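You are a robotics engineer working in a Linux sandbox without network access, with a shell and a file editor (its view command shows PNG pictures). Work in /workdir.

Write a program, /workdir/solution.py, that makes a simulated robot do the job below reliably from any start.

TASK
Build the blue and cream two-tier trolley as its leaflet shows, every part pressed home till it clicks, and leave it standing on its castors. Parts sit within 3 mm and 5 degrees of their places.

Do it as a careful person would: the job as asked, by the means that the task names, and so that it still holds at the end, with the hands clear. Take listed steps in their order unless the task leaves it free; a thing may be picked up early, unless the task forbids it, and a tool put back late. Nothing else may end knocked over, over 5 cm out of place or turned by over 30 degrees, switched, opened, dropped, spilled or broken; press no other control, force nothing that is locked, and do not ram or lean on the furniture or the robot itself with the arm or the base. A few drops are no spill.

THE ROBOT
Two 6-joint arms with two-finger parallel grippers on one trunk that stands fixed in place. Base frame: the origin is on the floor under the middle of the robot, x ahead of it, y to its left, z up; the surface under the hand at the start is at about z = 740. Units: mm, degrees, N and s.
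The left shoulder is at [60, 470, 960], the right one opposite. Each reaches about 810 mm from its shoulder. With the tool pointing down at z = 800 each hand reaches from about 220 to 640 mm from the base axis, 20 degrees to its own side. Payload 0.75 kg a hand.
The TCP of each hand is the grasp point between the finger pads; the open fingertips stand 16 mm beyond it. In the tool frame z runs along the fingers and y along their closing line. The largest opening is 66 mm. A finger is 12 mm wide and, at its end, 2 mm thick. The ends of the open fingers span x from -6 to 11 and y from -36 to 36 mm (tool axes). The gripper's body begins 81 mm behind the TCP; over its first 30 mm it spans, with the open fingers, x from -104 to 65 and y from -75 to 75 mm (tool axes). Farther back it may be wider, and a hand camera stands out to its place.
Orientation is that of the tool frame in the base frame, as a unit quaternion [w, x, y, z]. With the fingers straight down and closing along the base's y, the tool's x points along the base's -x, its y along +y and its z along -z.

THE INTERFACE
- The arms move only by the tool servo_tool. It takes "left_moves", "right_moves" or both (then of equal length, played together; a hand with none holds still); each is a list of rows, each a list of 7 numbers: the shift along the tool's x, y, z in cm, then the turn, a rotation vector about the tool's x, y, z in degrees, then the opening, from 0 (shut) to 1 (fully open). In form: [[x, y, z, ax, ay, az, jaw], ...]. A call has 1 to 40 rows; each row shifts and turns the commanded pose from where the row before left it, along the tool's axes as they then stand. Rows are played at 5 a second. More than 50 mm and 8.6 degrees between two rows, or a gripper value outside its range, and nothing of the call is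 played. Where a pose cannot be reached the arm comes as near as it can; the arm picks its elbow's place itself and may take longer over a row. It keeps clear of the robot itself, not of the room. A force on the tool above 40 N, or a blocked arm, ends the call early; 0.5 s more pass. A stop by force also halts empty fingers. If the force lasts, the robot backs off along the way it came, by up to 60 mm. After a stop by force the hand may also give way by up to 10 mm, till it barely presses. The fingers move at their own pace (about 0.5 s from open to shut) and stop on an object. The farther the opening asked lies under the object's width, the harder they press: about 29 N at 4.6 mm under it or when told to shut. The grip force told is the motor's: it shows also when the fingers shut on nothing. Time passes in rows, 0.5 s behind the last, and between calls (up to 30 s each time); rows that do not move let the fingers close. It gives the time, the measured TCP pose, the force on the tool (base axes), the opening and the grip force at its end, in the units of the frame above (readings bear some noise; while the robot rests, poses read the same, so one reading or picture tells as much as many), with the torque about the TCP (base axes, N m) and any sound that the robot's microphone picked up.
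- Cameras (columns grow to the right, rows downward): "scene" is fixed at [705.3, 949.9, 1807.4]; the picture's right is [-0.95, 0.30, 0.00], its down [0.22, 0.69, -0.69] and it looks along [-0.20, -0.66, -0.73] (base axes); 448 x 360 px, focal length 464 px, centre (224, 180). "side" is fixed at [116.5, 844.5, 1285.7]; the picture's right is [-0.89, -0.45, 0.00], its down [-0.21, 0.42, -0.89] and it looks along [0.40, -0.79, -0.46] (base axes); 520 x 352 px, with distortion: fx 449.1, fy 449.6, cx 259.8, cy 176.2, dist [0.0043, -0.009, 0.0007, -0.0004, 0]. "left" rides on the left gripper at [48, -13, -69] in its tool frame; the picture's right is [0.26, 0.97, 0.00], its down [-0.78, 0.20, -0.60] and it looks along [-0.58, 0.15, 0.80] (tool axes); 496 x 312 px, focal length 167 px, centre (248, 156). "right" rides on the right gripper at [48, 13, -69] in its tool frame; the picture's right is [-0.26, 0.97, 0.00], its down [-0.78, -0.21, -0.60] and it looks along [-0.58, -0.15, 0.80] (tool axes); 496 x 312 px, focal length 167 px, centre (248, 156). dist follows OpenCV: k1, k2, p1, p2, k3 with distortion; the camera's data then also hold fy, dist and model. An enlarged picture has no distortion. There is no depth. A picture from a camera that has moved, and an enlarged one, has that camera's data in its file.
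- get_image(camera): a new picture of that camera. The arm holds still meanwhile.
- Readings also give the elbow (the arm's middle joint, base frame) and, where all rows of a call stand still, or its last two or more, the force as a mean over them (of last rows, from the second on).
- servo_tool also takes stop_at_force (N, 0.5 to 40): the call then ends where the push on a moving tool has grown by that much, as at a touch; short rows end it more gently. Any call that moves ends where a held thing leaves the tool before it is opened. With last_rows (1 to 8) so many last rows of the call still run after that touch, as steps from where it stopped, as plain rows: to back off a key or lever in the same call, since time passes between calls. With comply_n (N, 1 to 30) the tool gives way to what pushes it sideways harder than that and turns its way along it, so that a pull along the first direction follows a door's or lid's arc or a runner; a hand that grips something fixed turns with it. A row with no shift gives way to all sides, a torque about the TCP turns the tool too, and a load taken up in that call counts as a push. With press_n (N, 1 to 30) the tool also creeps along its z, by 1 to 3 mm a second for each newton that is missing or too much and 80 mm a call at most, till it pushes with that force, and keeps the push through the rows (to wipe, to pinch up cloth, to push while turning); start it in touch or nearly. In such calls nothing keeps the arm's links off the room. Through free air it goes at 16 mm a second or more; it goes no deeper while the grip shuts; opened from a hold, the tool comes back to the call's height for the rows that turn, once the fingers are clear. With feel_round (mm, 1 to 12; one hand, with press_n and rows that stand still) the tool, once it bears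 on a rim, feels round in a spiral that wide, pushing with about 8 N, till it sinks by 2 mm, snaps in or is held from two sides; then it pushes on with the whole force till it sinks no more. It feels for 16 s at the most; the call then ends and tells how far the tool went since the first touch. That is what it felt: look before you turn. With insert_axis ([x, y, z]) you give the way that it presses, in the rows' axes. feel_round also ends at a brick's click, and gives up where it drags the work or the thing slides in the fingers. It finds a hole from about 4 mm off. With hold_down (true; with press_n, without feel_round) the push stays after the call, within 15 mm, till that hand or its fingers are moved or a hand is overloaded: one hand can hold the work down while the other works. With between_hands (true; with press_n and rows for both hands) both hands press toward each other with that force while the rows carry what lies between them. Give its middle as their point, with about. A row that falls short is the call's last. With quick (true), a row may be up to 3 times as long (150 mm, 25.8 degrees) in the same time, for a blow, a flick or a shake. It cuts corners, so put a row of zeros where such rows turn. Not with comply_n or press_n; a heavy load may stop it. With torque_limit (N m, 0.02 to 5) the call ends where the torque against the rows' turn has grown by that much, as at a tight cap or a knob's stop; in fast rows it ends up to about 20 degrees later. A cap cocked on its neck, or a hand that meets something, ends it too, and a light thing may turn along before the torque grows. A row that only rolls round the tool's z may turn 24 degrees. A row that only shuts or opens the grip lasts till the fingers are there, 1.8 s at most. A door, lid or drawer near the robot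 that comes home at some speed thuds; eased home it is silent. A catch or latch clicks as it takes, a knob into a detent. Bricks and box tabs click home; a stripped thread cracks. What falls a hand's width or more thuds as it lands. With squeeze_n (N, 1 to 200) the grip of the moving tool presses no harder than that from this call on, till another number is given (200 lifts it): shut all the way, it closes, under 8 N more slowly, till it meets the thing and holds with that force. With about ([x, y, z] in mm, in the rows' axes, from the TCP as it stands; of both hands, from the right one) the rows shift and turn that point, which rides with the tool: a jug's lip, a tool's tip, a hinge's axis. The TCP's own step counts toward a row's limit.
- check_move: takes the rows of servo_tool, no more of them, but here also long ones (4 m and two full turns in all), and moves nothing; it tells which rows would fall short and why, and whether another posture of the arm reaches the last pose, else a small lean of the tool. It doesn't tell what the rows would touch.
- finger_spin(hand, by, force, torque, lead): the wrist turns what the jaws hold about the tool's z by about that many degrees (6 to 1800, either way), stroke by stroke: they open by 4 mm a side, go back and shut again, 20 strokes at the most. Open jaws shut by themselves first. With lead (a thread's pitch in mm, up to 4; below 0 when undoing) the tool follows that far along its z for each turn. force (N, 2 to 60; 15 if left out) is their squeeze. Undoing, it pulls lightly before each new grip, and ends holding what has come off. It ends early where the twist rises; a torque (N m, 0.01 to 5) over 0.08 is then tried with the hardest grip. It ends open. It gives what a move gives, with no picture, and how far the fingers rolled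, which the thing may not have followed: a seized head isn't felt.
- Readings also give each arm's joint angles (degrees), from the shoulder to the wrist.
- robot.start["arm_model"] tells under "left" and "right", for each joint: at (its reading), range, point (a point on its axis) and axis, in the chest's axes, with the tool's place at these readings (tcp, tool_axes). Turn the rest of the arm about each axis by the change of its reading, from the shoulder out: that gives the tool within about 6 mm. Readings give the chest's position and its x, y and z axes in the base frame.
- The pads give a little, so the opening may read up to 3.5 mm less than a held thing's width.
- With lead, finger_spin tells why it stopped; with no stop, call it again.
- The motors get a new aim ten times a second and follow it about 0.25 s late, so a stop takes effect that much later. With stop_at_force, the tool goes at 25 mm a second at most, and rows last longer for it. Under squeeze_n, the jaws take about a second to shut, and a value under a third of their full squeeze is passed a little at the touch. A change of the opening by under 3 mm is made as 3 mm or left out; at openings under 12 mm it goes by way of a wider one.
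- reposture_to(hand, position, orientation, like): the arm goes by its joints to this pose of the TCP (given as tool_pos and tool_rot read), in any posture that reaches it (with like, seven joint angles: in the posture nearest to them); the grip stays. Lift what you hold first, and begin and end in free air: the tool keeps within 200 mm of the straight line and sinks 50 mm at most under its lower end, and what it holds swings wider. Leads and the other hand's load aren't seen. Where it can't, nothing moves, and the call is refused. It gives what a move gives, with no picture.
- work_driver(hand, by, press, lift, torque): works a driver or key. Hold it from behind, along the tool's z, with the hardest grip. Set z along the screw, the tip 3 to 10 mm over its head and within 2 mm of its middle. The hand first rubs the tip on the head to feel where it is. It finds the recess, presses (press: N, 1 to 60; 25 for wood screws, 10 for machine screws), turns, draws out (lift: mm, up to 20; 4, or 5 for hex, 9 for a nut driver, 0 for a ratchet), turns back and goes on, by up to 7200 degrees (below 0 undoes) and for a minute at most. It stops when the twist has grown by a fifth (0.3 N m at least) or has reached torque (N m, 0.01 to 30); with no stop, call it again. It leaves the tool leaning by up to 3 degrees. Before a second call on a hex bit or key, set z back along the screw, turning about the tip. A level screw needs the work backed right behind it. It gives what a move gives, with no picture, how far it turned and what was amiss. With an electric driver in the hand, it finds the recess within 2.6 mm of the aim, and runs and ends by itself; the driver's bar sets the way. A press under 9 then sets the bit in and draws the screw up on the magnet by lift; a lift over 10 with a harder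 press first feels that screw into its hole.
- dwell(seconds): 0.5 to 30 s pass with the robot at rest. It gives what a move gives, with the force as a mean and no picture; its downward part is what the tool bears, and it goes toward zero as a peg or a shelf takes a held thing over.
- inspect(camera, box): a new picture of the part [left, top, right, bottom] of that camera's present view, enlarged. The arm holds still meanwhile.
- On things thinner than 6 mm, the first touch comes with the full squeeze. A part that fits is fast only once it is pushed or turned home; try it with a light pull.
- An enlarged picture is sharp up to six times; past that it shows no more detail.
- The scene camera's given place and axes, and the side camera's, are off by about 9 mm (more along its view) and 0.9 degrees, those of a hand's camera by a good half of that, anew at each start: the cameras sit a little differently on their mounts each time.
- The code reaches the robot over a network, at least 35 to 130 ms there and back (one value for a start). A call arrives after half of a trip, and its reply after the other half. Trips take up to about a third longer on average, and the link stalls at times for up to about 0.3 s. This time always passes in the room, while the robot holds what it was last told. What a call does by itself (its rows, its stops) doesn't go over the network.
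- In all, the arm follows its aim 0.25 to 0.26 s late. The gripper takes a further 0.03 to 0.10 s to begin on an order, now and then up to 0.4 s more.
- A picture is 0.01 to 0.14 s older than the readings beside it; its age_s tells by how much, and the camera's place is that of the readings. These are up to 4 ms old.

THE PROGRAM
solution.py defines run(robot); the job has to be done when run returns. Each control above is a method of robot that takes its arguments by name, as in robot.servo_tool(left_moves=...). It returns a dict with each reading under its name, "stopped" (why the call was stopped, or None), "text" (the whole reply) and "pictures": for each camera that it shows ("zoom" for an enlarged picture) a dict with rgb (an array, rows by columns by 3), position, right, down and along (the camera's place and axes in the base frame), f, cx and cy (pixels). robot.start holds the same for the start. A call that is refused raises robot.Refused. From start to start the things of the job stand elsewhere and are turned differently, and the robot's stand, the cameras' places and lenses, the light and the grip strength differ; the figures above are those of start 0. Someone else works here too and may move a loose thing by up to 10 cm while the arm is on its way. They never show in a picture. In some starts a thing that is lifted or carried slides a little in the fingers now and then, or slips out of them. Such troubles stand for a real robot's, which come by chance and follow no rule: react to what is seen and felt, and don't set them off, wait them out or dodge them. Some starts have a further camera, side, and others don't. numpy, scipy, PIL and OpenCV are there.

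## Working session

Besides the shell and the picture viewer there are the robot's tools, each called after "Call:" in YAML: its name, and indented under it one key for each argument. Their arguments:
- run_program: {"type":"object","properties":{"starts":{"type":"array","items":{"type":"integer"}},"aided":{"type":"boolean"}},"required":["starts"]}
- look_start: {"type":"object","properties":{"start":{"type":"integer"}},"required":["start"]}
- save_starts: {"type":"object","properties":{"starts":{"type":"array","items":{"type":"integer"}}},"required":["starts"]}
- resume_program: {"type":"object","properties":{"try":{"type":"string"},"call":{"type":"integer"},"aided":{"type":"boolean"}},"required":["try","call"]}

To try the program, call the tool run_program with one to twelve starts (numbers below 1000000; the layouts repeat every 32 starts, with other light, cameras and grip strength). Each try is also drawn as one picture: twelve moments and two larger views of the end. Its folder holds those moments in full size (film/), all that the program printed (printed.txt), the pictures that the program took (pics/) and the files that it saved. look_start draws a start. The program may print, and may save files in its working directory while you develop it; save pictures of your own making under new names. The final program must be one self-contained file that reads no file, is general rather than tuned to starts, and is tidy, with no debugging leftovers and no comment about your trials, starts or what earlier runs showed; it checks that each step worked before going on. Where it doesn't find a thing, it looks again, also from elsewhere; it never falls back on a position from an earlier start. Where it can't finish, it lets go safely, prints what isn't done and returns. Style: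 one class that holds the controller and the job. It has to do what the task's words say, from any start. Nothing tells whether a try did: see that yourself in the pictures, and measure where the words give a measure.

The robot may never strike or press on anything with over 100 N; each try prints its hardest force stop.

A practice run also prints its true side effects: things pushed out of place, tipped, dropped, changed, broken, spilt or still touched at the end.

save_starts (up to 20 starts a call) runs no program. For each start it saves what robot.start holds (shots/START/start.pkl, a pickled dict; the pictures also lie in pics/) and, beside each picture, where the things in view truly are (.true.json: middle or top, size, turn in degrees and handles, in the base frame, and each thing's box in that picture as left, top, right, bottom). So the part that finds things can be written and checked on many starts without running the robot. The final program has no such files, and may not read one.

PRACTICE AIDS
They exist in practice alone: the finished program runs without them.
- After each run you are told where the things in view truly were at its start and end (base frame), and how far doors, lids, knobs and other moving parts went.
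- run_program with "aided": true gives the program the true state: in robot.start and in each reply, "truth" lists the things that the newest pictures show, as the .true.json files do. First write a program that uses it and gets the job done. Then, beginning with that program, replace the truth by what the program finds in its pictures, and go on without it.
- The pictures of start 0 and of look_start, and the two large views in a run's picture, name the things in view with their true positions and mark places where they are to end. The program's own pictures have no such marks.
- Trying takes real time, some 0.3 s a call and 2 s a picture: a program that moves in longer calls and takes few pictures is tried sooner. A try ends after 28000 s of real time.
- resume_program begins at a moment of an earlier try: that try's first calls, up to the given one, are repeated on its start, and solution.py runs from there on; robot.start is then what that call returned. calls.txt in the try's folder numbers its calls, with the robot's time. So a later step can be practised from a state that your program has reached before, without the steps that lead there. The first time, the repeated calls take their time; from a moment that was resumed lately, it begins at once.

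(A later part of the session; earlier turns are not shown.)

```bash
cd /workdir && ls runs/059_start65 && cat rep.sh && head -c 9000 runs/059_start65/notes.txt
```

```text
calls.txt
film
film.png
log.pkl
notes.txt
pics
printed.txt
solution.py
#!/bin/bash
# rep.sh RUN [regex] [width]
for d in /workdir/runs/$1_start*; do echo "== $(basename $d)"; grep -E "${2:-TROUBLE|Error|real}" $d/notes.txt | cut -c1-${3:-110}; done
[73 t78 v23] cal [11, 10] [ 9.64  6.49  6.34  6.43  8.41 17.89] 27.98 [500.39  63.68 774.  ]
[105 t110 v32] tray blue 132 [500.27  63.64 773.94] [ 0.  0. -1.] 90.61
[105 t110 v32] leaflet [642.97   8.64 740.  ] 0.43 454.0 24
[108 t116 v33] tray cream 133 [ 458.82 -356.57  742.71] [ 0. -0.  1.] -88.21
[108 t116 v33] tube 0.88 [610. 412. 762.] -2
[108 t116 v33] tube 0.88 [608. 322. 762.] -2
[108 t116 v33] tube 0.88 [612. 366. 762.] -2
[108 t116 v33] tube 0.86 [612. 458. 762.] -2
[108 t116 v33] cap strip 0.21 [320.  22. 754.] 90
[108 t116 v33] castor block 0.18 [342. 374. 762.] 90
[108 t116 v33] thing [374.96 -36.26 750.  ] 308 118.71
[108 t116 v33] thing [380.72  25.07 750.  ] 1028 43.88
[108 t116 v33] thing [371.53 106.72 750.  ] 952 51.98
[108 t116 v33] thing [381.57 223.65 750.  ] 296 145.79
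[108 t116 v33] thing [590.7  251.89 750.  ] 284 152.47
[108 t116 v33] thing [285.2  286.85 750.  ] 340 138.27
[108 t116 v33] thing [397.21 301.31 750.  ] 1028 77.15
[108 t116 v33] thing [415.66 431.95 750.  ] 824 74.95
[108 t116 v33] table 254.0 558.0
[108 t116 v33] site [460.   15.  775.1] 122.27
[108 t116 v33] MARK finding the parts 0
[118 t135 v36] examine castor True 1.63 [382.12  27.1  755.01] [-0.54 -0.84  0.03] [-0.84  0.54  0.01]
[127 t146 v39] examine cap True 1.73 [373.83 -34.13 749.08] [-0.68  0.73  0.01] [-0.73 -0.68  0.12]
[127 t146 v39] grasps [382.12  27.1  755.01] right [('left', 'wheel', 15), ('right', 'wheel', 9)]
[131 t151 v40] last look castor 0.87 0.82 9.75 [55.35 48.23 74.27  3.26 39.13  3.08]
[138 t161 v40] took wheel [22.6]
[138 t161 v40] lift [25, 13, 10]
[139 t164 v40] lay [ 329.  -150.   746.2] -60.0 -57.99 [ 45.43  31.44 105.86   3.48  44.3  109.95]
[153 t183 v43] examine castor True 1.88 [ 329.75 -150.16  754.88] [ 0.44 -0.73  0.52] [0.85 0.53 0.03]
[157 t188 v44] last look castor 0.79 0.73 10.25 [ 60.77  41.41  91.43 -20.78  64.5  138.4 ]
[164 t199 v44] took stem [10.9]
[164 t199 v44] lift [0, 0, 0]
[165 t202 v44] meet [330.   0. 910.] [0.61 0.61 0.52] 11.13 [61.08 24.58 85.49 -7.54 47.17 26.74]
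[177 t221 v44] taker 10.38 [-37.99  43.32  67.92 -58.91  84.31  25.03] [ 1.38 -1.67 -1.58]
[178 t222 v44] handed 30.0 [ 1.3  -1.24 -1.73] [ 0.4   0.82 -0.43]
[181 t228 v44] insert castor 1 0 19.74 [ -37.46   31.32   97.69    0.3    50.44 -125.2 ]
[185 t234 v45] tray blue 127 [500.25  63.59 774.07] [-0.  0. -1.] 90.55
[194 t246 v47] watch castor 2 0.58 [ 0.49 -1.9  -0.9 ] [-0.   0.9 -0. ]
[200 t258 v47] hooked [ -4.56   1.59 -10.58] 29.6
[202 t258 v47] TEXT ['heard: snap']
[202 t260 v47] push 9 [0, 0] [ 0.63 -0.19  1.1 ] [[2.2, -1.1, 12.2]]
[205 t264 v47] MARK castor 1 1
[215 t274 v50] examine castor True 1.76 [414.79 429.5  753.91] [-0.13 -0.84  0.52] [ 0.99 -0.13  0.04]
[219 t280 v51] last look castor 0.85 0.9 11.03 [ 12.91  33.72 111.95 -36.19  51.55 -38.26]
[226 t290 v51] took stem [10.9]
[226 t290 v51] lift [0, 0, 0]
[227 t293 v51] meet [430.   0. 910.] [ 0.   -0.71  0.71] 13.05 [ -41.52   33.1    79.29  -48.03   44.89 -100.38]
[237 t309 v51] taker 7.82 [36.61 28.95 84.52 52.53 48.62 13.02] [-0.12 -2.09  0.21]
[238 t310 v51] handed 30.0 [-0.21 -1.6   0.61] [-0.25 -0.18 -0.22]
[241 t316 v51] insert castor 3 0 4.84 [ 46.44  44.77  71.31   3.36  65.42 140.58]
[245 t321 v52] tray blue 145 [496.34  66.58 773.79] [ 0.  0. -1.] 91.35
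[254 t334 v54] watch castor 2 0.6 [-0.2  1.2 -0.7] [ 0.   0.6 -0. ]
[258 t342 v54] hooked [ -4.28  -4.98 -12.  ] 30.0
[260 t344 v54] push 9 [0, 0] [-0.05  0.04  1.11] [[0.3, -0.3, 12.6]]
[261 t344 v54] TEXT ['heard: snap']
[261 t346 v54] push 16 [0, 0] [-0.24 -0.41 -0.13] [[1.5, 1.4, 15.4]]
[264 t350 v54] MARK castor 2 2
[268 t355 v55] tray blue 144 [492.34  60.92 773.83] [ 0.  0. -1.] 90.51
[272 t360 v56] tray cream 138 [ 458.89 -356.72  742.77] [ 0. -0.  1.] -88.18
[301 t392 v64] tube 0.86 [610. 414. 762.] -2
[301 t392 v64] tube 0.85 [610. 458. 762.] -2
[301 t392 v64] tube 0.84 [608. 322. 762.] -2
[301 t392 v64] tube 0.82 [608. 368. 762.] -2
[301 t392 v64] site [460.   15.  775.1] 122.24
[310 t404 v67] examine cap True 1.76 [373.29 -34.46 749.67] [-0.68  0.74  0.05] [-0.59 -0.58  0.55]
[310 t404 v67] grasps [373.29 -34.46 749.67] right [('left', 'cap', 9), ('left', 'lump', 76), ('right', 'cap', 6), ('right', 'lump', 75)]
[314 t409 v68] last look cap 0.79 0.92 6.98 [ 55.15  52.47  64.51  -2.18  65.97 -70.27]
[321 t420 v68] took cap [16.4]
[321 t420 v68] lift [0, 0, 0]
[322 t422 v68] lay [ 289.  -150.   746.2] 60.0 -59.42 [ 53.13  34.38 101.42   2.33  53.48  -1.56]
[340 t445 v71] examine cap True 1.85 [381.22 220.68 749.61] [-0.2  -0.98  0.08] [ 0.96 -0.18  0.2 ]
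[340 t445 v71] grasps [381.22 220.68 749.61] right [('left', 'lump', 104)]
[346 t453 v72] last look cap 0.74 0.99 104.76 [-38.46  30.01 110.67   0.42  33.29  -4.51]
[353 t463 v72] took lump [22.6]
[353 t463 v72] lift [56, 47, 42]
[354 t466 v72] lay [369.   20.  746.2] -160.0 102.64 [-55.21  51.03  66.96  -3.79  57.04  39.8 ]
[369 t484 v75] examine cap True 1.77 [367.01  17.82 749.73] [-0.94 -0.34  0.  ] [ 0.3  -0.82  0.49]
[369 t484 v75] grasps [367.01  17.82 749.73] right [('left', 'cap', 8), ('left', 'lump', 70), ('right', 'cap', 11), ('right', 'lump', 76)]
[374 t492 v76] last look cap 0.8 0.95 11.89 [58.47 53.87 62.   -4.52 58.31 47.22]
[381 t502 v76] took cap [16.4]
[381 t502 v76] lift [0, 0, 0]
[382 t505 v76] lay [ 289.  -240.   746.2] 0.0 -50.29 [  39.29   24.78  120.76   12.83   43.99 -143.57]
[398 t529 v79] examine cap True 1.76 [588.75 249.16 748.63] [-0.48 -0.88  0.03] [ 0.86 -0.47 -0.21]
[398 t529 v79] thing [583.09 189.64 750.  ] 380 54.72
[407 t541 v82] examine castor True 1.59 [576.45 186.8  752.04] [-0.15  0.89  0.43] [-0.98 -0.18  0.04]
[407 t541 v82] thing [584. 136. 750.] 108 70.37
[407 t541 v82] grasps [588.75 249.16 748.63] left [('left', 'cap', 22), ('left', 'lump', 83)]
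[411 t546 v83] last look cap 0.78 0.8 22.4 [-23.67  59.89  49.63  -0.46  69.47  98.23]
[418 t557 v83] took cap [16.4]
[418 t557 v83] lift [0, 0, 0]
[419 t559 v83] lay [449.  390.  746.2] -20.0 -56.21 [-12.25  32.26 105.65  -0.04  43.13  10.82]
[433 t578 v86] examine castor True 1.49 [574.01 145.73 746.6 ] [-0.05 -0.99 -0.16] [-1.    0.03  0.09]
[433 t578 v86] grasps [574.01 145.73 746.6 ] left []
[433 t578 v86] grasps [574.01 145.73 746.6 ] left []
[433 t578 v86] grasps [574.01 145.73 746.6 ] left []
[433 t578 v86] grasps [576.45 186.8  752.04] left []
[433 t578 v86] grasps [576.45 186.8  752.04] left []
[433 t578 v86] grasps [576.45 186.8  752.04] left []
[442 t589 v89] examine castor True 1.81 [372.89 107.32 755.9 ] [-0.03 -0.84  0.54] [ 1.   -0.05 -0.03]
[442 t589 v89] grasps [372.89 107.32 755.9 ] left [('left', 'wheel', 22), ('right', 'wheel', 54)]
[446 t594 v90] last look castor 0.83 0.89 22.96 [ -52.65   38.95   91.3     8.09   43.73 -142.4 ]
[453 t605 v90] took wheel [23.0]
[453 t605 v90] lift [36, 25, 24]
[454 t607 v90] lay [289.  190.  746.2] 120.0 -56.02 [-52.07  31.52 108.12   2.07  53.91   9.59]
[460 t620 v90] slide [442.34   0.92 774.  ] -92.71
[463 t624 v91] tray blue 128 [495.49  61.3  773.92] [ 0.  0. -1.] 89.24
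[470 t632 v93] swivel left 0
[477 t640 v95] swivel right 0
[480 t646 v95] wheel 0.0 2.94 [-48.23  31.23  96.56  -0.55  51.11 -44.82]
[482 t650 v95] wheel 0.0 4.31 [46.24 31.36 96.35  3.24 53.93 50.97]
[492 t666 v95] took fitted castor [22.6, 22.6]
[499 t678 v96] tray blue 130 [443.38  -1.38 773.88] [-0.  0. -1.] 89.91
[499 t678 v96] site [460.   15.  775.1] 122.24
[508 t689 v99] MARK making room 2
[520 t703 v102] examine castor True 1.72 [282.03 192.91 754.79] [-0.43  0.74  0.52] [-0.87 -0.5   0.01]
[520 t703 v102] grasps [282.03 192.91 754.79] right [('left', 'wheel', 9)]
[524 t708 v103] last look castor 0.82 0.84 9.7 [-52.4   29.13 112.26   1.3   47.41   9.73]
[531 t719 v103] took wheel [22.6]
[531 t719 v103] lift [0, 0, 0]
[532 t721 v103] lay [289.  200.  746.2] 40.0 111.77 [-47.95  24.67 119.57  -2.07  34.72  96.75]
[546 t740 v106] examine castor True 1.61 [291.25 205.14 754.58] [0.67 0.54 0.51] [-0.64  0.76  0.03]
[546 t740 v106] grasps [291.25 205.14 754.58] right [('left', 'wheel', 4)]
[550 t745 v107] last look castor 0.86 0.93 4.4 [-47.26  24.8  120.1   -0.65  34.01 -83.87]
[557 t755 v107] took wheel [22.6]
[557 t755 v107] lift [0, 0, 0]
[558 t758 v107] lay [ 289.  -130.   746.2] -100.0 206.06 [-65.25  61.89  49.69 -24.49  44.59  51.64]
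[562 t762 v107] STOPPED servo_tool stopped in row 1 (left hand): the held thing left the tool; the commanded pose is now the measured one
[562 t762 v107] TEXT ['stopped in row 1 (left hand): the held thing left the tool; the commanded pose is now the measured one']
[563 t763 v107] TEXT ['heard: thud']
[586 t792 v113] examine castor True 1.76 [396.27 293.88 754.75] [-0.68  0.52  0.52] [-0.61 -0.79 -0.  ]
[586 t792 v113] grasps [396.27 293.88 754.75] right [('left', 'wheel', 27), ('left', 'stem', 6)]
[590 t796 v114] last look castor 0.89 0.96 27.83 [-27.48  38.03  96.74  -1.02  64.2    1.78]
[592 t801 v114] took wheel [22.6]
[592 t801 v114] lift [64, 43, 40]
[593 t803 v114] lay [429. 
```

```bash
cd /workdir && cat devb.py && grep -n -i "heard\|thud" runs/059_start65/calls.txt | head -20
```

```text
import sys,pickle,time,traceback,os
from main import *
np.set_printoptions(precision=2,suppress=True,linewidth=190)
class Spy:
    def __init__(s,robot): s._r=robot; s.start=robot.start; s.Refused=robot.Refused; s.calls=[]; s.truth=None; s.n=0
    def __getattr__(s,n):
        def f(**k):
            s.n+=1
            try: r=getattr(s._r,n)(**k)
            except s.Refused as e: s.n-=1; s.owner.note('REFUSED',n,e,np.array(k.get('like',0))); raise
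            if r.get('pictures'): s.truth=r.get('truth')
            if r.get('stopped'): s.owner.note('STOPPED',n,r['stopped'])
            ex=[l for l in r['text'].split('\n') if n not in('get_image','inspect') and not l.startswith(('left','right','chest','t:','truth'))]
            if ex: s.owner.note('TEXT',ex)
            return r
        return f
class Dev(TrolleyBuilder):
    def __init__(s,robot):
        spy=Spy(robot); spy.owner=s; s.views=[]; s.plays=[]; s.tag=''; s.out=open('notes.txt','w'); s.t0=time.time()
        if robot.start['t']>0: spy.start=pickle.load(open('/workdir/shots/0/start.pkl','rb'))
        super().__init__(spy); s.reading=spy.start=robot.start
    def note(s,*a):
        if a[0]=='TROUBLE' and not isinstance(a[1],RuntimeError): a=(*a,traceback.format_exc())
        print('[%d t%.0f v%d]'%(s.robot.n,s.reading['t'],len(s.views)),*[round(float(x),2) if isinstance(x,(float,np.floating)) else x for x in a],file=s.out,flush=True)
    def picture(s,*a,**k):
        V=super().picture(*a,**k); V.truth=s.robot.truth; V.tag=next(n for n in[f.name for f in traceback.extract_stack()[-2::-1]] if n not in('look','look_round','<genexpr>')); V.n=s.robot.n; V.solids=dict(s.solids); s.views.append(V)
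        if len(s.views)>75: W=s.views[-75]; W.rgb=np.clip(W.rgb+.5,0,255).astype(np.uint8); [vars(W).pop(k,0) for k in('evidence','covered','edges')]
        return V
    def play(s,commands,**k):
        pre={h:(s.joints(h),s.arms[h].command) for h in commands}; r=super().play(commands,**k)
        for h in commands: s.plays.append((s.robot.n,sys._getframe(2).f_code.co_name+'/'+sys._getframe(3).f_code.co_name,h,*pre[h],np.array(commands[h]),s.joints(h),s.arms[h].sense.copy()))
        return r
    def state(s): return {k:v for k,v in s.__dict__.items() if k not in('robot','reading','views','out','t0','tag','plays')}
    def save(s):
        pickle.dump(dict(log=[Record(**{**{k:v for k,v in vars(V).items() if k not in('evidence','covered','edges')},'rgb':np.clip(V.rgb+.5,0,255).astype(np.uint8)}) for V in s.views],plays=s.plays,state=s.state(),start=s.robot.start),open('log.pkl','wb'))
        s.note('real %.0f s cpu %.0f s'%(time.time()-s.t0,time.process_time()))
    def mark(s,name): s.note('MARK',name,s.snaps)
def go(robot,job,cls=Dev):
    s=cls(robot)
    try: job(s)
    except Exception: s.note(traceback.format_exc()); print(traceback.format_exc()[-600:])
    finally: s.save()
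def castor_truth(L,near):
    c=min((t for t in L if t['name']=='blue castor'),key=lambda t:norm(np.array(t['centre'])-near)); p=np.array(c['centre'])
    sw=min((t for t in L if 'swivel' in t['name']),key=lambda t:norm(np.array(t['pivot'])-p)); wh=[t for t in L if t['name']==sw['name'].replace('swivel','wheel')][0]
    z=unit(sw['axis']); d=np.array(wh['pivot'])-p; z=z*np.sign(z@d); x=unit(np.cross(wh['axis'],z)); x=x*np.sign(x@d)
    R=np.c_[x,np.cross(z,x),z]; return frame(R,(p-9*z+wh['pivot']-R@[8.5,0,36.3])/2)
def load(run):
    D=pickle.load(open('/workdir/runs/'+run+'/log.pkl','rb')); s=TrolleyBuilder.__new__(TrolleyBuilder); s.__dict__.update(D['state']); s.reading=D['start']; s.awkward=[]; s.retries=0
    for V in D['log']: V.rgb=V.rgb.astype(np.float32)
    return s,D['log']
def overlay(V,T,kind,edges=True):
    im=np.clip(255*(np.clip(V.rgb,0,255)/255)**.6,0,255).astype(np.uint8).copy()
    if edges and hasattr(V,'edges'):
        for u,v in V.edges: cv2.circle(im,(int(u),int(v)),1,(0,255,0),-1)
    for T in (T if isinstance(T,list) else [T]):
        for piece in SHAPES[kind]:
            hull=cv2.convexHull(np.round((np.clip(project(V,place(T,piece)),-4000,4000)-.5)*8).astype(np.int32)); cv2.polylines(im,[hull],True,(255,0,0),1,cv2.LINE_AA,shift=3)
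    return im
def resume(s,run,n):
    import glob
    keep=dict(s.solids)
    s.__dict__.update(pickle.load(open(glob.glob('/workdir/runs/%s/state_*_%d.pkl'%(run,n))[0],'rb'))); s.robot.n=n
    for k,v in keep.items(): s.solids.setdefault(k,v)
class Loud(Dev):
    def creep(s,hand,poses,point,*a,**k):
        for T in poses:
            r=super().creep(hand,[T],point,*a,**k); s.note('  creep',place(s.pose(hand),point)-place(T,point),rotvec((inv(T)@s.pose(hand))[:3,:3]),s.arms[hand].sense.round().astype(int),s.reading[hand+'_ft_force'])
            if not r: return r
        return True
```

```bash
cd /workdir && sed -n 755,768p runs/059_start65/calls.txt | cut -c1-400; grep -n "" runs/059_start65/notes.txt | sed -n 118,190p | cut -c1-170
```

```text
755 1034.3 s reposture_to
756 1035.4 s dwell
757 1035.4 s get_image
758 1037.2 s reposture_to
759 1038.3 s dwell
760 1038.3 s get_image
761 1039.9 s reposture_to
762 1041.0 s dwell
763 1041.0 s get_image
764 1042.5 s reposture_to
765 1043.6 s dwell
766 1043.6 s get_image
767 1045.4 s reposture_to
768 1047.2 s reposture_to
118:[531 t719 v103] took wheel [22.6]
119:[531 t719 v103] lift [0, 0, 0]
120:[532 t721 v103] lay [289.  200.  746.2] 40.0 111.77 [-47.95  24.67 119.57  -2.07  34.72  96.75]
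121:[546 t740 v106] examine castor True 1.61 [291.25 205.14 754.58] [0.67 0.54 0.51] [-0.64  0.76  0.03]
122:[546 t740 v106] grasps [291.25 205.14 754.58] right [('left', 'wheel', 4)]
123:[550 t745 v107] last look castor 0.86 0.93 4.4 [-47.26  24.8  120.1   -0.65  34.01 -83.87]
124:[557 t755 v107] took wheel [22.6]
125:[557 t755 v107] lift [0, 0, 0]
126:[558 t758 v107] lay [ 289.  -130.   746.2] -100.0 206.06 [-65.25  61.89  49.69 -24.49  44.59  51.64]
127:[562 t762 v107] STOPPED servo_tool stopped in row 1 (left hand): the held thing left the tool; the commanded pose is now the measured one
128:[562 t762 v107] TEXT ['stopped in row 1 (left hand): the held thing left the tool; the commanded pose is now the measured one']
129:[563 t763 v107] TEXT ['heard: thud']
130:[586 t792 v113] examine castor True 1.76 [396.27 293.88 754.75] [-0.68  0.52  0.52] [-0.61 -0.79 -0.  ]
131:[586 t792 v113] grasps [396.27 293.88 754.75] right [('left', 'wheel', 27), ('left', 'stem', 6)]
132:[590 t796 v114] last look castor 0.89 0.96 27.83 [-27.48  38.03  96.74  -1.02  64.2    1.78]
133:[592 t801 v114] took wheel [22.6]
134:[592 t801 v114] lift [64, 43, 40]
135:[593 t803 v114] lay [429.  210.  746.2] 140.0 131.52 [-35.42  35.62  98.12  -0.52  45.42   7.98]
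136:[608 t824 v117] examine castor True 1.63 [422.98 215.22 754.57] [-0.68  0.52  0.52] [-0.61 -0.79 -0.01]
137:[608 t824 v117] grasps [422.98 215.22 754.57] right [('left', 'stem', 25)]
138:[612 t832 v118] last look castor 0.88 0.96 25.3 [-35.89  53.75  64.93   0.19  80.25   4.59]
139:[619 t842 v118] took stem [10.5]
140:[619 t842 v118] lift [0, 0, 0]
141:[620 t845 v118] meet [430.   0. 910.] [ 0.18 -0.68  0.71] 12.07 [ -46.78   31.64   77.02  -23.67   42.16 -135.32]
142:[632 t864 v118] taker 7.47 [34.08 37.6  69.52 50.84 65.23  5.17] [0.82 0.82 0.02]
143:[633 t865 v118] handed 30.0 [0.99 0.68 0.05] [-0.93 -0.04 -0.06]
144:[635 t870 v118] lay [ 309.  -400.   746.2] -80.0 -32.48 [-18.2   28.1  134.36  53.98  56.54  22.5 ]
145:[652 t892 v121] examine castor False 0.65 [ 308.32 -425.    762.25] [ 0.46 -0.53  0.71] [ 0.76  0.65 -0.01]
146:[662 t904 v124] examine castor True 1.68 [ 316.98 -439.46  752.43] [ 0.84 -0.54 -0.02] [-0.03 -0.01 -1.  ]
147:[662 t904 v124] grasps [ 316.98 -439.46  752.43] right [('right', 'stem', 8), ('right', 'disc', 69)]
148:[666 t908 v125] last look castor 0.84 0.99 8.25 [   4.3    16.47  138.16   14.54   35.52 -148.37]
149:[673 t919 v125] took stem [10.5]
150:[673 t919 v125] lift [0, 0, 0]
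151:[674 t921 v125] lay [ 289.  -340.   746.2] -140.0 -57.81 [ 30.81  29.8  116.31  -0.31  58.6   -1.97]
152:[690 t942 v128] examine castor True 1.9 [ 284.69 -334.99  754.98] [-0.72 -0.46  0.52] [ 0.53 -0.85 -0.01]
153:[694 t948 v129] last look castor 0.9 0.97 9.47 [ 29.63  34.21 110.55   2.7   66.92   2.48]
154:[698 t954 v129] took stem [10.5]
155:[698 t954 v129] lift [0, 0, 0]
156:[699 t957 v129] meet [330.   0. 910.] [0.74 0.43 0.52] 16.36 [  64.79   24.23   87.68  -20.72   47.78 -127.05]
157:[711 t976 v129] taker 13.73 [-37.88  44.05  67.2  -60.62  83.12  32.93] [-0.35  0.14 -1.18]
158:[712 t977 v129] handed 30.8 [-0.57  0.26 -1.33] [-1.21  0.06  0.12]
159:[715 t984 v129] insert castor 0 0 7.83 [-31.1   50.83  61.25 -15.34  59.93  68.74]
160:[719 t988 v130] tray blue 136 [443.79  -1.47 774.18] [ 0.  0. -1.] 89.96
161:[726 t997 v132] watch castor 2 0.66 [-1.3 -0.5 -0.2] [ 0.   1.2 -0. ]
162:[733 t1010 v132] hooked [ -3.77   2.84 -11.75] 29.2
163:[735 t1012 v132] push 9 [0, 0] [1.08 0.08 0.24] [[4.2, -3.3, 11.1]]
164:[736 t1012 v132] TEXT ['heard: snap']
165:[736 t1013 v132] push 16 [0, 0] [-0.18  1.99 -2.23] [[8.0, -6.2, 14.5]]
166:[739 t1017 v132] MARK castor 3 3
167:[767 t1045 v140] thing [348.68  86.08 750.  ] 492 0.0
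168:[776 t1054 v143] examine cap True 1.6 [285.8  287.36 749.18] [0.49 0.87 0.02] [-0.87  0.49 -0.09]
169:[785 t1063 v146] examine cap True 1.81 [450.68 395.41 748.88] [ 0.98 -0.18  0.05] [ 0.19  0.97 -0.17]
170:[807 t1089 v152] examine cap True 1.82 [ 285.26 -165.33  749.92] [0.48 0.87 0.09] [-0.86  0.49 -0.15]
171:[816 t1099 v155] examine cap True 1.84 [ 290.86 -239.84  749.52] [ 1.   -0.03  0.05] [ 0.04  0.98 -0.22]
172:[842 t1126 v163] thing [ 288.57 -239.79  750.  ] 336 86.89
173:[842 t1126 v163] thing [ 283.93 -167.17  750.  ] 328 109.66
174:[842 t1126 v163] thing [348.4  108.09 750.  ] 684 0.64
175:[842 t1126 v163] thing [284.43 286.26 750.  ] 276 134.89
176:[842 t1126 v163] thing [448.68 395.77 750.  ] 284 135.69
177:[851 t1134 v166] examine cap True 1.59 [285.71 287.35 749.17] [0.49 0.87 0.04] [-0.85  0.46  0.27]
178:[860 t1143 v169] examine cap True 1.84 [451.15 395.4  749.86] [ 0.97 -0.22  0.14] [0.21 0.97 0.08]
179:[884 t1170 v175] examine cap True 1.86 [ 285.17 -165.11  749.8 ] [0.47 0.88 0.05] [-0.88  0.47  0.05]
180:[893 t1179 v178] examine cap True 1.83 [ 291.07 -239.88  749.55] [ 1.   -0.01  0.09] [ 0.03  0.97 -0.25]
181:[919 t1206 v186] thing [ 288.56 -239.44  750.  ] 316 140.15
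182:[919 t1206 v186] thing [ 283.75 -167.75  750.  ] 320 140.67
183:[919 t1206 v186] thing [348.    82.47 750.  ] 564 7.69
184:[919 t1206 v186] thing [332.23 136.49 750.  ] 276 30.42
185:[919 t1206 v186] thing [285.05 286.9  750.  ] 336 135.27
186:[919 t1206 v186] thing [448.12 395.97 750.  ] 260 128.62
187:[928 t1214 v189] examine cap True 1.6 [285.73 287.49 749.3 ] [0.48 0.88 0.08] [-0.88  0.48 -0.  ]
188:[937 t1223 v192] examine cap True 1.83 [450.9  395.3  749.64] [ 0.97 -0.22  0.11] [0.21 0.97 0.08]
189:[946 t1234 v195] examine castor False 1.05 [347.25 122.87 770.18] [ 0.11 -0.18  0.98] [-0.82 -0.58 -0.02]
190:[966 t1258 v201] examine cap True 1.86 [ 285.23 -164.95  750.11] [0.47 0.88 0.08] [-0.88  0.47  0.05]
```

View /workdir/runs/059_start65/film.png

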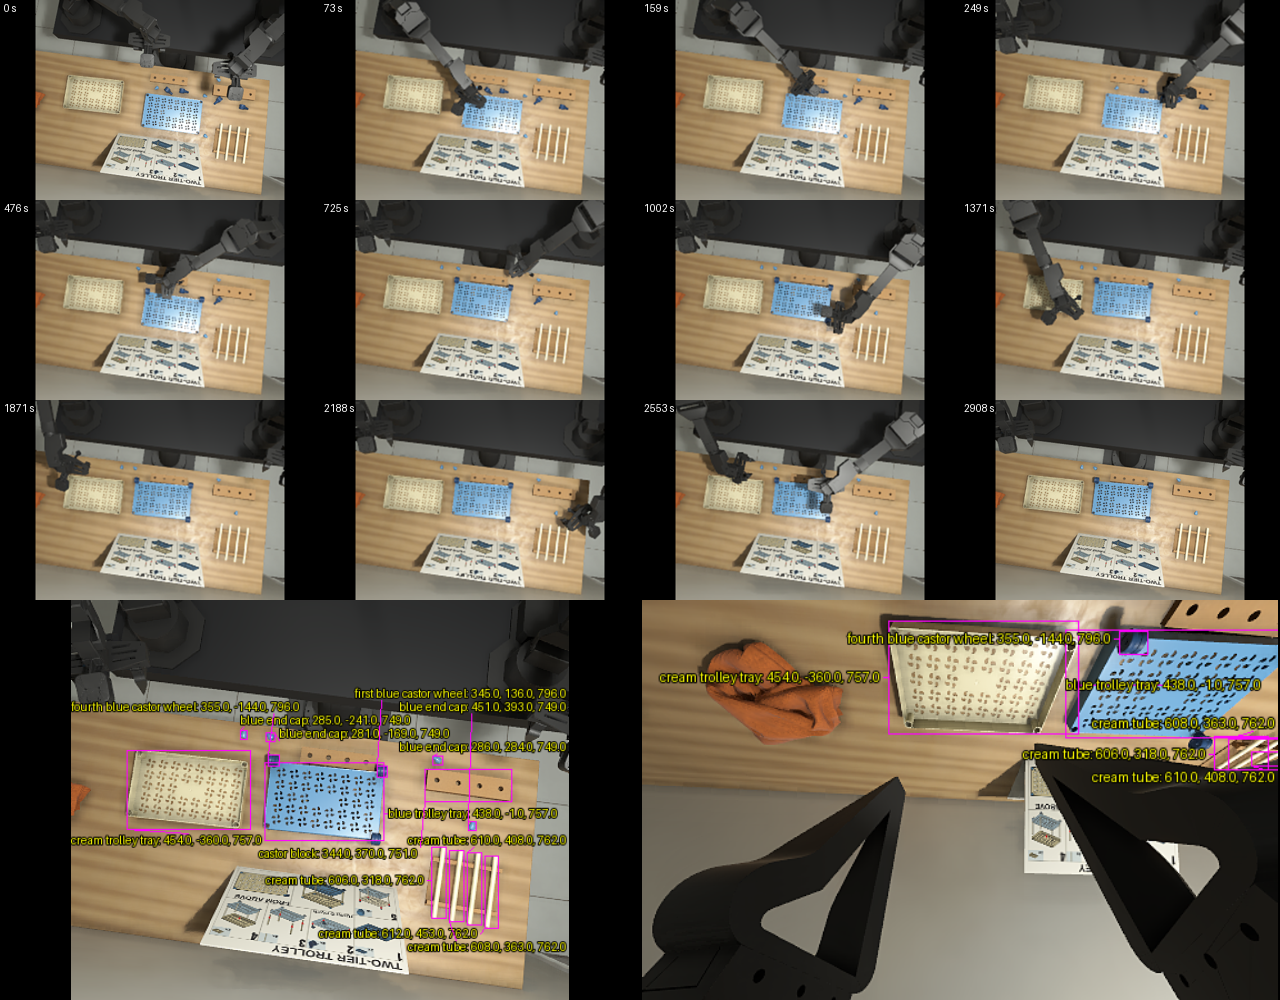

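```bash
cd /workdir && cat src/60_survey.py
```

```text
    # ------------------------------------------------------------ calibration

    def sight_blue_tray(self):
        """The rough pose of the blue tray, which lies upside down."""
        plane = frame(about(2, 90) @ about(0, 180), [0, 0, TABLE + TRAY[2]])
        for y, hand in product((0, 150, -150), HANDS):
            view = self.look(hand, [450, y, TABLE], 380, direction=[-0.5, 0.3 * SIDE[hand], 1])
            found = None
            if view:
                _, _, stats, middles = cv2.connectedComponentsWithStats((blueness(view.rgb) > 0).astype(np.uint8))
                for blob in 1 + np.argsort(-stats[1:, 4])[:2]:
                    found = found or find_pattern(view, plane @ shift([*onto(view, plane, middles[[blob]])[0], 0]))
            self.park(hand)
            if found and len(found.points) > 50:
                return level(found.T, TABLE + TRAY[2])
        raise RuntimeError("the blue tray is not to be seen")

    def pattern_views(self, hand, tray):
        """Sightings of the tray's pattern from many postures."""
        arm, s, sightings = self.arms[hand], SIDE[hand], []
        for yaw, tilt, roll, distance in CALIBRATION_VIEWS:
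            R = pointing(s * yaw, tilt, s * roll)
            eye = tray[:3, 3] + [-30, 50 * s, 0] - distance * R @ unit([-0.15, 0, 1])
            T = frame(R, eye - R @ arm.eye[:3, 3])
            T[2, 3] = max(T[2, 3], TABLE + 130)
            q = self.inverse(hand, shift(unit(arm.shoulder - T[:3, 3]) * np.arange(0, 200, 10)[:, None]) @ T)
            q = q[(q[:, 2] > 38) & (np.abs(q[:, 4]) > 12) & (self.room(hand, q) > 25)]
            if len(q) and self.travel(hand, q[0]):
                found = find_pattern(self.picture(hand), tray)
                if found and len(found.points) > 35 and found.lead > 1.5:
                    sightings.append(found)
        self.park(hand)
        return sightings

    def calibrate(self):
        """Fits joint offsets, shoulder places and camera mounts to views of the blue tray."""
        for _ in range(3):
            tray = self.sight_blue_tray()
            self.solids["blue"] = tray_box(tray)
            self.solids["leaflet"] = box(shift([tray[0, 3] + 200, 0, TABLE]), [200, 2000, 700])
            sightings = {hand: self.pattern_views(hand, tray) for hand in HANDS}
            if min(map(len, sightings.values())) < 7:
                continue

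            def model(x, hand):
                x = x[3:21] if hand == "left" else x[21:]
                return x[:6], shift(self.arms[hand].shoulder) @ twist(x[6:12]), camera_mount(hand) @ twist(x[12:])

            def moved(x):
                return tray @ shift([*x[:2], 0]) @ turn(2, x[2])

            def misses(x):
                result = []
                for hand in HANDS:
                    offsets, base, eye = model(x, hand)
                    by_arm = base @ chain(np.array([f.view.q for f in sightings[hand]]) + offsets)[2]
                    by_sight = moved(x) @ np.array([inv(f.T) @ f.view.T for f in sightings[hand]]) @ inv(eye)
                    miss = inv(by_sight) @ by_arm
                    result.append(np.c_[miss[:, :3, 3], 4 * rotvec(miss[:, :3, :3])])
                return np.concatenate(result)

            prior = np.repeat([0.08, 0.08, 1.0, 0.04, 0.6, 0.08], 3)
            x = fit(lambda x: misses(x).ravel(), np.zeros(39), np.r_[0, 0, 0, prior, prior],
                    (200, 50, 10, 4, 2, 1.5, 1.5))
            if (np.abs(misses(x)).max(1) < 1.5).mean() > 0.8:
                for hand, arm in self.arms.items():
                    arm.offsets, arm.base, arm.eye = model(x, hand)
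                    self.balance(hand, sightings[hand])
                self.note("cal", [len(s) for s in sightings.values()], np.sqrt((misses(x) ** 2).mean(0)), np.abs(misses(x)).max(), moved(x)[:3, 3])
                self.set_tray("blue", moved(x))
                return [found.view for hand in HANDS for found in sightings[hand]]
        raise RuntimeError("the arms could not be calibrated")

    def balance(self, hand, sightings):
        """Takes a camera's colour cast from the blue tray, and brings the sightings' views up to date."""
        arm, colours = self.arms[hand], []
        for found in sightings:
            beside = place(found.T, flat(found.points + PITCH / 2)[np.abs(found.points).max(1) < 60])
            u, v = np.clip(project(found.view, beside).astype(int), 0, IMAGE_SIZE - 1).T
            colours.append(found.view.rgb[v, u])
        colour = np.median(np.vstack(colours), 0)
        gain = (TRAY_BLUE * colour[1] / colour).astype(np.float32)
        arm.gain = arm.gain * gain
        for view in (found.view for found in sightings):
            view.rgb, view.T = view.rgb * gain, self.forward(hand, view.q) @ arm.eye
            view.fingers = [(self.forward(hand, view.q), OPENING)]

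    def set_tray(self, name, T):
        """Notes where a tray is, and with it all that is fitted to it."""
        poses = {name: T}
        if self.stacked:
            poses = {"blue": T @ shift(-Z * STOREY * (name == "cream")), "cream": T @ shift(Z * STOREY * (name == "blue"))}
        self.trays.update(poses)
        for name, T in poses.items():
            self.solids[name] = tray_box(T)
            for (kind, (tray, height, size)), corner in product(FITTED.items(), range(4)):
                self.solids.pop(f"{name} {kind} {corner}", None)
                if tray == name and corner in self.fitted[kind]:
                    self.solids[f"{name} {kind} {corner}"] = box(T @ shift(SOCKETS[corner] + Z * height), size)

    def trolley(self):
        """The names of the solids that make up the trolley so far."""
        return [name for name in self.solids if name.split()[0] in ("blue", "cream")[:1 + self.stacked]]

    def note(self, *what):
        pass

    # ------------------------------------------------------------ the table from above

    def layers(self, views, plane, extent, hide=()):
        """The views laid on a plane at 2 mm a pixel; nan where one doesn't show the plane well."""
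        u, v = np.meshgrid(*(np.arange(-e, e, 2.0) for e in extent))
        points, result = place(plane, np.stack([u, v, 0 * u], -1)), []
        for view in views:
            marked = Record(**{**vars(view), "rgb": np.dstack([view.rgb, self.covered(view, hide)]).astype(np.float32)})
            image, seen = rectify(marked, plane, extent, 0.5)
            sight = view.T[:3, 3] - points
            seen &= (image[..., 3] == 0) & (sight @ plane[:3, 2] > 0.55 * norm(sight))
            result.append(np.where(seen[..., None], image[..., :3], np.float32(np.nan)))
        return np.array(result), points

    def chart(self, views, height, hide=()):
        """The table from above, sharp at a height: the median of the views, and each pixel's place."""
        layers, points = self.layers(views, shift([500, 0, TABLE + height]), (300, 760), hide)
        count = np.isfinite(layers[..., 0]).sum(0)
        median = np.take_along_axis(np.sort(layers, 0), (np.maximum(count, 1) - 1)[None, ..., None] // 2, 0)[0]
        return Record(rgb=np.nan_to_num(median), points=points, count=count)

    def scan(self, again=0):
        """Pictures of the whole table from above; each time again from other places."""
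        views = []
        for hand in HANDS:
            self.open(hand)
            for x, y in ((340, 100), (340, 380), (560, 450), (600, 200)):
                target = np.array([x, y * SIDE[hand], TABLE]) + min(again, 1) * self.random.normal(size=3) * [40, 60, 0]
                views.append(self.look(hand, target, 300, ignore=self.solids))
            self.park(hand)
        return [view for view in views if view]

    def open(self, hand):
        if self.width(hand) < OPENING - 6:
            self.grip(hand, OPENING)

    def find_leaflet(self, views):
        """Puts the leaflet, which stands behind the blue tray, among the solids."""
        chart, tray = self.chart(views, 0, ["blue"]), self.trays["blue"][:3, 3]
        red, green, _ = hues(chart.rgb, 0.5)
        paper = ((np.abs(red) < 0.1) & (np.abs(green) < 0.16) & (chart.count > 0)).astype(np.uint8)
        paper = cv2.morphologyEx(paper, cv2.MORPH_OPEN, np.ones((9, 4))) > 0
        paper &= (chart.points[..., 0] > tray[0]) & (np.abs(chart.points[..., 1] - tray[1]) < 160)
        rows = np.flatnonzero(paper.any(1))
        if len(rows) < 40:
            return
        x, y, _ = chart.points[rows, paper.argmax(1)[rows]].T
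        a, b = fit(lambda p: x - np.median(x) - p[0] - p[1] * (y - tray[1]) / 100, [0, 0], [0, 0], (30, 10, 5, 3, 3))
        foot = frame(about(2, -np.degrees(np.arctan(b / 100))), [np.median(x) + a - 2, tray[1], TABLE])
        along = np.arange(-350, 350, 2.0)
        u, v = ((place(foot, np.c_[0 * along + 10, along, 0 * along]) - chart.points[0, 0])[:, :2] / 2).astype(int).T
        wood = np.convolve(red[np.clip(v, 0, len(red) - 1), np.clip(u, 0, red.shape[1] - 1)] > 0.13, np.ones(7), "same") > 6
        low, high = along[wood & (along < -100)].max(initial=-350), along[wood & (along > 100)].min(initial=350)
        foot = foot @ shift(Y * (low + high) / 2)

        def blur(lean):
            face = foot @ turn(1, lean - 90) @ shift(X * 90)
            light = self.layers(views, face, (70, 140))[0].sum(-1)
            light = light[np.isfinite(light).mean((1, 2)) > 0.1]
            light /= np.nanmedian(light, (1, 2), keepdims=True)
            return np.nanmean(np.abs(light[:, None] - light))

        lean = min(range(4, 36, 2), key=blur) - 2
        self.solids["leaflet"] = box(foot @ turn(1, lean) @ shift([100, 0, 150]), [200, high - low, 380])
        self.note("leaflet", foot[:3, 3], heading(foot[:3, 0]), high - low, lean)

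    def find_blocks(self, views):
        """Puts the wooden blocks among the solids; each shows a row of four holes."""
        for name, (pitch, size) in BLOCKS.items():
            chart = self.chart(views, size[2], ["rest", "rail 55", "rail -55"])
            red, _, light = hues(chart.rgb, 1.2)
            dark = 1 - light / cv2.morphologyEx(light, cv2.MORPH_CLOSE, np.ones((11, 11)))
            dark *= cv2.erode((red > 0.12).astype(np.uint8), np.ones((9, 9)))
            dark = np.minimum(dark, 0.3)

            def holes(yaw):
                spots = sum(bar(4, 4, yaw, 60, (k * pitch / 2, 0)) for k in (-1.5, -0.5, 0.5, 1.5))
                ground = bar(size[0] / 2 - 4, size[1] / 2 - 4, yaw, 60)
                return spots / spots.sum() - 2 * ground / ground.sum()

            score, yaw = best_turns(dark, holes, range(0, 180, 3))
            at = np.unravel_index(score.argmax(), score.shape)
            self.note(name, score[at], chart.points[at], yaw[at])
            if score[at] > 0.06:
                self.solids[name] = box(frame(about(2, yaw[at]), chart.points[at] - Z * size[2] / 2), size)

    def find_tubes(self, views):
        """Poses of the tubes that lie level on their rest or on the table, the clearest first."""
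        def kernel(yaw):
            core = bar(TUBE_LENGTH / 2, 5, yaw, 54)
            rim = bar(TUBE_LENGTH / 2 + 12, 15, yaw, 54) - bar(TUBE_LENGTH / 2 + 2, 8, yaw, 54)
            return core / core.sum() - 1.5 * rim / rim.sum()

        charts = [self.chart(views, height, self.trolley() + ["cream", "leaflet"]) for height in TUBE_HEIGHTS]
        creams = [np.float32((creamness(chart.rgb) + 1) / 2 * (chart.count > 0)) for chart in charts]
        score, yaw = map(np.array, zip(*(best_turns(cream, kernel, range(-90, 90, 2)) for cream in creams)))
        points, tubes = np.array([chart.points for chart in charts]), []
        if "rest" in self.solids:
            score[np.equal(box_distance(self.solids["rest"], points) < 20, [[[False]], [[True]]])] *= 0.8
        while score.max() > 0.45 and len(tubes) + len(self.fitted["tube"]) < 4:
            at = np.unravel_index(score.argmax(), score.shape)
            T = frame(about(2, yaw[at]) @ about(1, 90), points[at])
            self.note("tube", score[at], points[at], yaw[at])
            score[box_distance(box(T, [60, 30, 310]), points) < 0] = 0
            tubes.append(T @ shift(-MIDDLE["tube"]))
        return tubes

    def find_stray_tubes(self, views):
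        """Poses that tubes may have, however they lie: rows of points that look thin and cream from all sides."""
        points = np.float32(np.mgrid[250:740:3.5, -620:560:3.5, TABLE + 2:TABLE + 100:4].reshape(3, -1).T)
        votes, seen = np.zeros((2, len(points)))
        for view in views:
            light = hues(view.rgb)[2]
            thin = (creamness(view.rgb, 0.13) > 0) & (light > 1.1 * cv2.morphologyEx(light, cv2.MORPH_OPEN, np.ones((17, 17))))
            thin = cv2.morphologyEx(np.uint8(thin), cv2.MORPH_OPEN, np.ones((3, 3))) > 0
            clear = ~self.covered(view, [name for name in self.trolley() if name != "blue"] + ["cream", "leaflet"])
            clear &= thin | ~self.covered(view, ["blue"])
            u, v = np.clip(project(view, points) + 1, 0, IMAGE_SIZE + 1).astype(int).T
            votes += np.pad(thin & clear, 1)[v, u]
            seen += np.pad(clear, 1)[v, u]
        worth = np.where(votes > 1, 2.5 * votes - 1.5 * seen, 0)
        points, worth, tubes = points[worth > 0], worth[worth > 0], []
        while len(tubes) < 3 and (T := find_rod(points, worth, self.random)) is not None:
            self.note("stray", place(T, MIDDLE["tube"]), heading(T[:3, 2]), slope(T))
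            apart = box_distance(part_box("tube", T), points) > 20
            points, worth, tubes = points[apart], worth[apart], tubes + [T]
        return tubes

    def list_tubes(self, tubes):
        """Lists those of the tubes that aren't known yet, and puts the rest that bears them among the solids."""
        for T in tubes:
            if all(box_distance(self.solids[name], place(T, MIDDLE["tube"])) > 15 for name in self.loose("tube")):
                self.register("tube", place(T, MIDDLE["tube"]), T)
        borne = np.array([T for T in tubes if T[2, 3] == TABLE + TUBE_HEIGHTS[0]])
        if len(borne) < 2:
            return
        middles, known = place(borne, MIDDLE["tube"]), self.solids.get("rest")
        if known is None or (np.abs(place(inv(known.T), middles))[:, :2].min(0) > [25, known.half[1]]).any():
            rest = frame(about(2, heading(borne[0, :3, 2])), [*middles.mean(0)[:2], TABLE])
            width = 184 + TUBE_PITCH * (4 - len(borne))
            self.solids["rest"] = box(rest, [150, width, 8])
            for x in (55, -55):
                self.solids[f"rail {x}"] = box(rest @ shift(X * x), [21, width, 48])

    def find_cream_tray(self, views):
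        """Looks for the cream tray on the table. True if it was found."""
        chart = self.chart(views, 10, ["blue", "leaflet"])
        cream = cv2.blur(creamness(chart.rgb) * (chart.count > 0), (70, 70))
        for _ in range(3):
            point = chart.points[np.unravel_index(cream.argmax(), cream.shape)]
            if self.locate_tray("cream", shift([*point[:2], TABLE]), self.nearer(point)):
                return True
            cream[norm(chart.points - point) < 150] = -1
        return False

    def refind_cream_tray(self):
        seen = self.locate_tray("cream", self.trays["cream"], self.nearer(self.trays["cream"][:3, 3]))
        self.expect(seen or self.find_cream_tray(self.scan(1)), "the cream tray is not to be seen")

    def find_blue_things(self, views):
        """Lists the small blue things on the table that aren't known yet, with a guess at their kind."""
        chart = self.chart(views, 10, self.trolley() + self.measured() + ["cream", "leaflet"])
        known = [part.point for part in self.parts.values() if part.T is None]
        blue = cv2.morphologyEx((blueness(chart.rgb) > 0).astype(np.uint8), cv2.MORPH_OPEN, np.ones((3, 3)))
        count, labels = cv2.connectedComponents(blue)
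        for blob in (labels == label for label in range(1, count)):
            area, light = 4 * blob.sum(), np.median(chart.rgb[blob][:, 1])
            point = chart.points[blob].mean(0)
            if 100 < area < 5000 and all(norm(point - other) > 20 for other in known):
                self.register("castor" if area > 6.5 * light and len(self.fitted["castor"]) < 4 else "cap", point)
                self.note("thing", point, area, light)

    def find_table(self, views):
        """Finds the table's front and left edges, and keeps places well within them."""
        chart = self.chart(views, 0)
        wood = cv2.morphologyEx((hues(chart.rgb, 1)[0] > 0.13).astype(np.uint8), cv2.MORPH_OPEN, np.ones((7, 7)))
        x, y = chart.points[0, :, 0], chart.points[:, 0, 1]
        front = np.median(x[wood[np.abs(y) < 300].argmax(1)])
        left = np.median(y[::-1][wood[::-1, (x > front + 10) & (x < front + 200)].argmax(0)])
        self.spots = flat(grid(np.arange(front + 35, 620, 10), np.arange(-400, left - 40, 10)).T, TABLE)
        self.note("table", front, left)

    def register(self, kind, point, T=None):
        """Puts a loose part on the list and among the solids."""
        name = next(name for name in (f"part {i}" for i in range(999)) if name not in self.parts)
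        self.parts[name] = Record(kind=kind, point=point, T=T)
        size = [44, 44, 104] if kind == "castor" else [24, 24, 40]
        self.solids[name] = box(shift([*point[:2], TABLE]), size) if T is None else part_box(kind, T)
        return name

    def forget(self, name):
        del self.parts[name], self.solids[name]

    def loose(self, kind):
        return [name for name, part in self.parts.items() if part.kind == kind]

    def measured(self):
        """The names of the castors and caps on the table whose pose is known."""
        return [name for name, part in self.parts.items() if part.kind != "tube" and part.T is not None]

    def survey(self):
        """Calibrates the arms and finds everything on the table."""
        views = self.calibrate() + self.scan()
        self.find_trolley()
        self.find_leaflet(views)
        self.expect(self.find_cream_tray(views) or self.find_cream_tray(self.scan(1)), "the cream tray is not to be seen")
        self.list_tubes(self.find_tubes(views))
        self.find_blocks(views)
        self.find_blue_things(views)
        self.find_table(views)
        self.site = self.choose_site()

    def take_stock(self):
        """Looks where the trolley and the loose parts now are."""
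        self.find_trolley()
        self.park(*HANDS)
        if not self.stacked:
            self.refind_cream_tray()
            self.park(*HANDS)
        views = self.scan(1)
        self.find_blue_things(views)
        self.list_tubes(self.find_tubes(views))

    def nearer(self, point):
        """The hand whose shoulder is nearer to a point."""
        return min(HANDS, key=lambda hand: norm(point - self.arms[hand].shoulder))

    def sight_tray(self, name, guess, hand):
        """Yields poses of a tray near the guess, as a hand sees its pattern from up to three sides."""
        floor, seen = shift(Z * FLOOR * (guess[2, 2] > 0)), []
        while len(seen) < 3 and (view := self.look(hand, guess[:3, 3], 230, ignore=[name], avoid=seen)):
            seen.append(view)
            found = find_pattern(view, guess @ floor)
            if found and len(found.points) > 35 and found.lead > 1:
                self.note("tray", name, len(found.points), found.T[:3, 3], found.T[:3, 2], heading(found.T[:3, 0]))
                yield found.T @ inv(floor)

    def locate_tray(self, name, guess, hand):
        """Measures a tray that lies level at about the guess. True if its pattern was seen so."""
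        for T in self.sight_tray(name, guess, hand):
            if np.abs(place(T, SOCKETS)[:, 2] - guess[2, 3]).max() < 8:
                self.set_tray(name, level(T, guess[2, 3]))
                return True
        return False

    def find_trolley(self):
        """Measures the trolley's top tray. If need be it looks around, and tries a bare tray either way up."""
        name = "cream" if self.stacked else "blue"
        guesses = [self.trays[name]]
        if len(self.fitted["castor"]) == 4 and not self.fitted["tube"]:
            guesses = [level(T, TABLE + (CASTOR_HEIGHT if T[2, 2] > 0 else TRAY[2])) for T in guesses[0] @ turn(0, np.array([0, 180]))]
        for aside, guess in product(([0, 0, 0], [0, -90, 0], [0, 90, 0], [-90, 0, 0]), guesses):
            hand = self.nearer(guess[:3, 3] + aside)
            self.park(OTHER[hand])
            if self.locate_tray(name, shift(aside) @ guess, hand):
                return
        raise RuntimeError("the trolley is not to be seen standing")

    # ------------------------------------------------------------ parts from close by

    def read(self, view, kind, hide=()):
        """Adds to a view what shows a part of that kind on the table."""
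        view.evidence = creamness(view.rgb, 0.145) if kind == "tube" else partness(view.rgb)
        view.covered = self.covered(view, self.trolley() + list(hide))
        view.edges = edge_points(view.evidence, view.covered)
        return view

    def measure(self, name, hand):
        """Looks closely at a castor or cap. Its new name on the list, or None if nothing is there."""
        point = self.parts[name].point
        for _ in range(3):
            views = self.look_round(3, hand, point, 160, 120, ignore=[name])
            self.forget(name)
            views = [self.read(view, "castor", self.measured()) for view in views]
            matches = [match_part(views, kind, point) for kind in RESTS if views and len(self.fitted[kind]) < 4]
            if not any(matches):
                return None
            best = max(filter(None, matches), key=lambda found: (found.sure, found.area))
            self.note("examine", best.kind, best.sure, best.merit, best.point, best.T[:3, 2], best.T[:3, 1])
            name, point = self.register(best.kind, best.point, best.T if best.sure else None), best.point
            if best.sure:
                self.find_blue_things(views)
                return name
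        self.forget(name)
        return None

    def examine(self, name, hand):
        """Measures a castor or cap and its neighbours, by that hand if it is near enough. Returns as measure does."""
        if norm(self.parts[name].point - self.arms[hand].shoulder) > 680:
            hand = self.nearer(self.parts[name].point)
        self.park(OTHER[hand])
        name = self.measure(name, hand)
        for other, part in list(self.parts.items()) if name else ():
            if part.T is None and norm(part.point - self.parts[name].point) < 70:
                self.measure(other, hand)
        return name

    def find(self, kind, hand):
        """The name of a castor or cap, as near to that hand as there is one, freshly measured."""
        def trouble(name):
            point = self.parts[name].point
            return norm(point - self.arms[hand].shoulder) + 1000 * sum(norm(point - other) < 15 for other in self.awkward)

        for again in range(4):
            for _ in range(12):
                names = [name for name, part in self.parts.items() if part.kind == kind or again and part.T is None]
                if not names:
                    break
                name = self.examine(min(names, key=trouble), hand)
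                if name and self.parts[name].kind == kind:
                    return name
            for name in self.measured() if again else ():
                self.forget(name)
            self.find_blue_things(self.scan(again))
        raise RuntimeError(f"no further {kind} is to be found")

    def measure_tube(self, name):
        """Looks at a tube from above and from both sides. Its new name on the list, or None if it isn't there."""
        part, hand = self.parts[name], self.nearer(self.parts[name].point)
        self.park(OTHER[hand])
        self.open(hand)
        views = [self.look(hand, part.point, 250, direction=Z + aside * part.T[:3, 1], ignore=self.solids) for aside in (0.7, 0, -0.7)]
        views = [self.read(view, "tube", ["cream"]) for view in views if view]
        self.forget(name)
        if not views:
            return None
        fits = [fit_outline(views, part.T @ shift(Y * aside), "tube", [0.3, 10, 10, 10, 0.1, 1], (5, 3, 2, 1.5))
                for aside in (0, -6, 6)]
        T = max(fits + [part.T], key=lambda T: agreement(views, T, "tube"))
        if agreement(views, T, "tube") < 0.65:
            strays = [T for T in self.find_stray_tubes(views) if norm(place(T, MIDDLE["tube"]) - part.point) < 70]
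            T = max(strays + [T], key=lambda T: agreement(views, T, "tube") - 0.1 * any(T is stray for stray in strays))
        self.note("tube fit", agreement(views, T, "tube"), support(views, T, "tube"), place(T, MIDDLE["tube"]), place(T, MIDDLE["tube"]) - part.point, slope(T))
        return self.register("tube", place(T, MIDDLE["tube"]), T) if agreement(views, T, "tube") > 0.4 else None

    def find_tube(self):
        """The name of the loose tube that lies nearest to the trolley's site, freshly measured."""
        views = []
        for again in range(5):
            for name in sorted(self.loose("tube"), key=lambda name: norm(self.parts[name].point - self.site[:3, 3])):
                if name := self.measure_tube(name):
                    return name
            views += self.scan(again)
            self.list_tubes(self.find_tubes(views) + self.find_stray_tubes(views))
        raise RuntimeError("no further tube is to be found")
```

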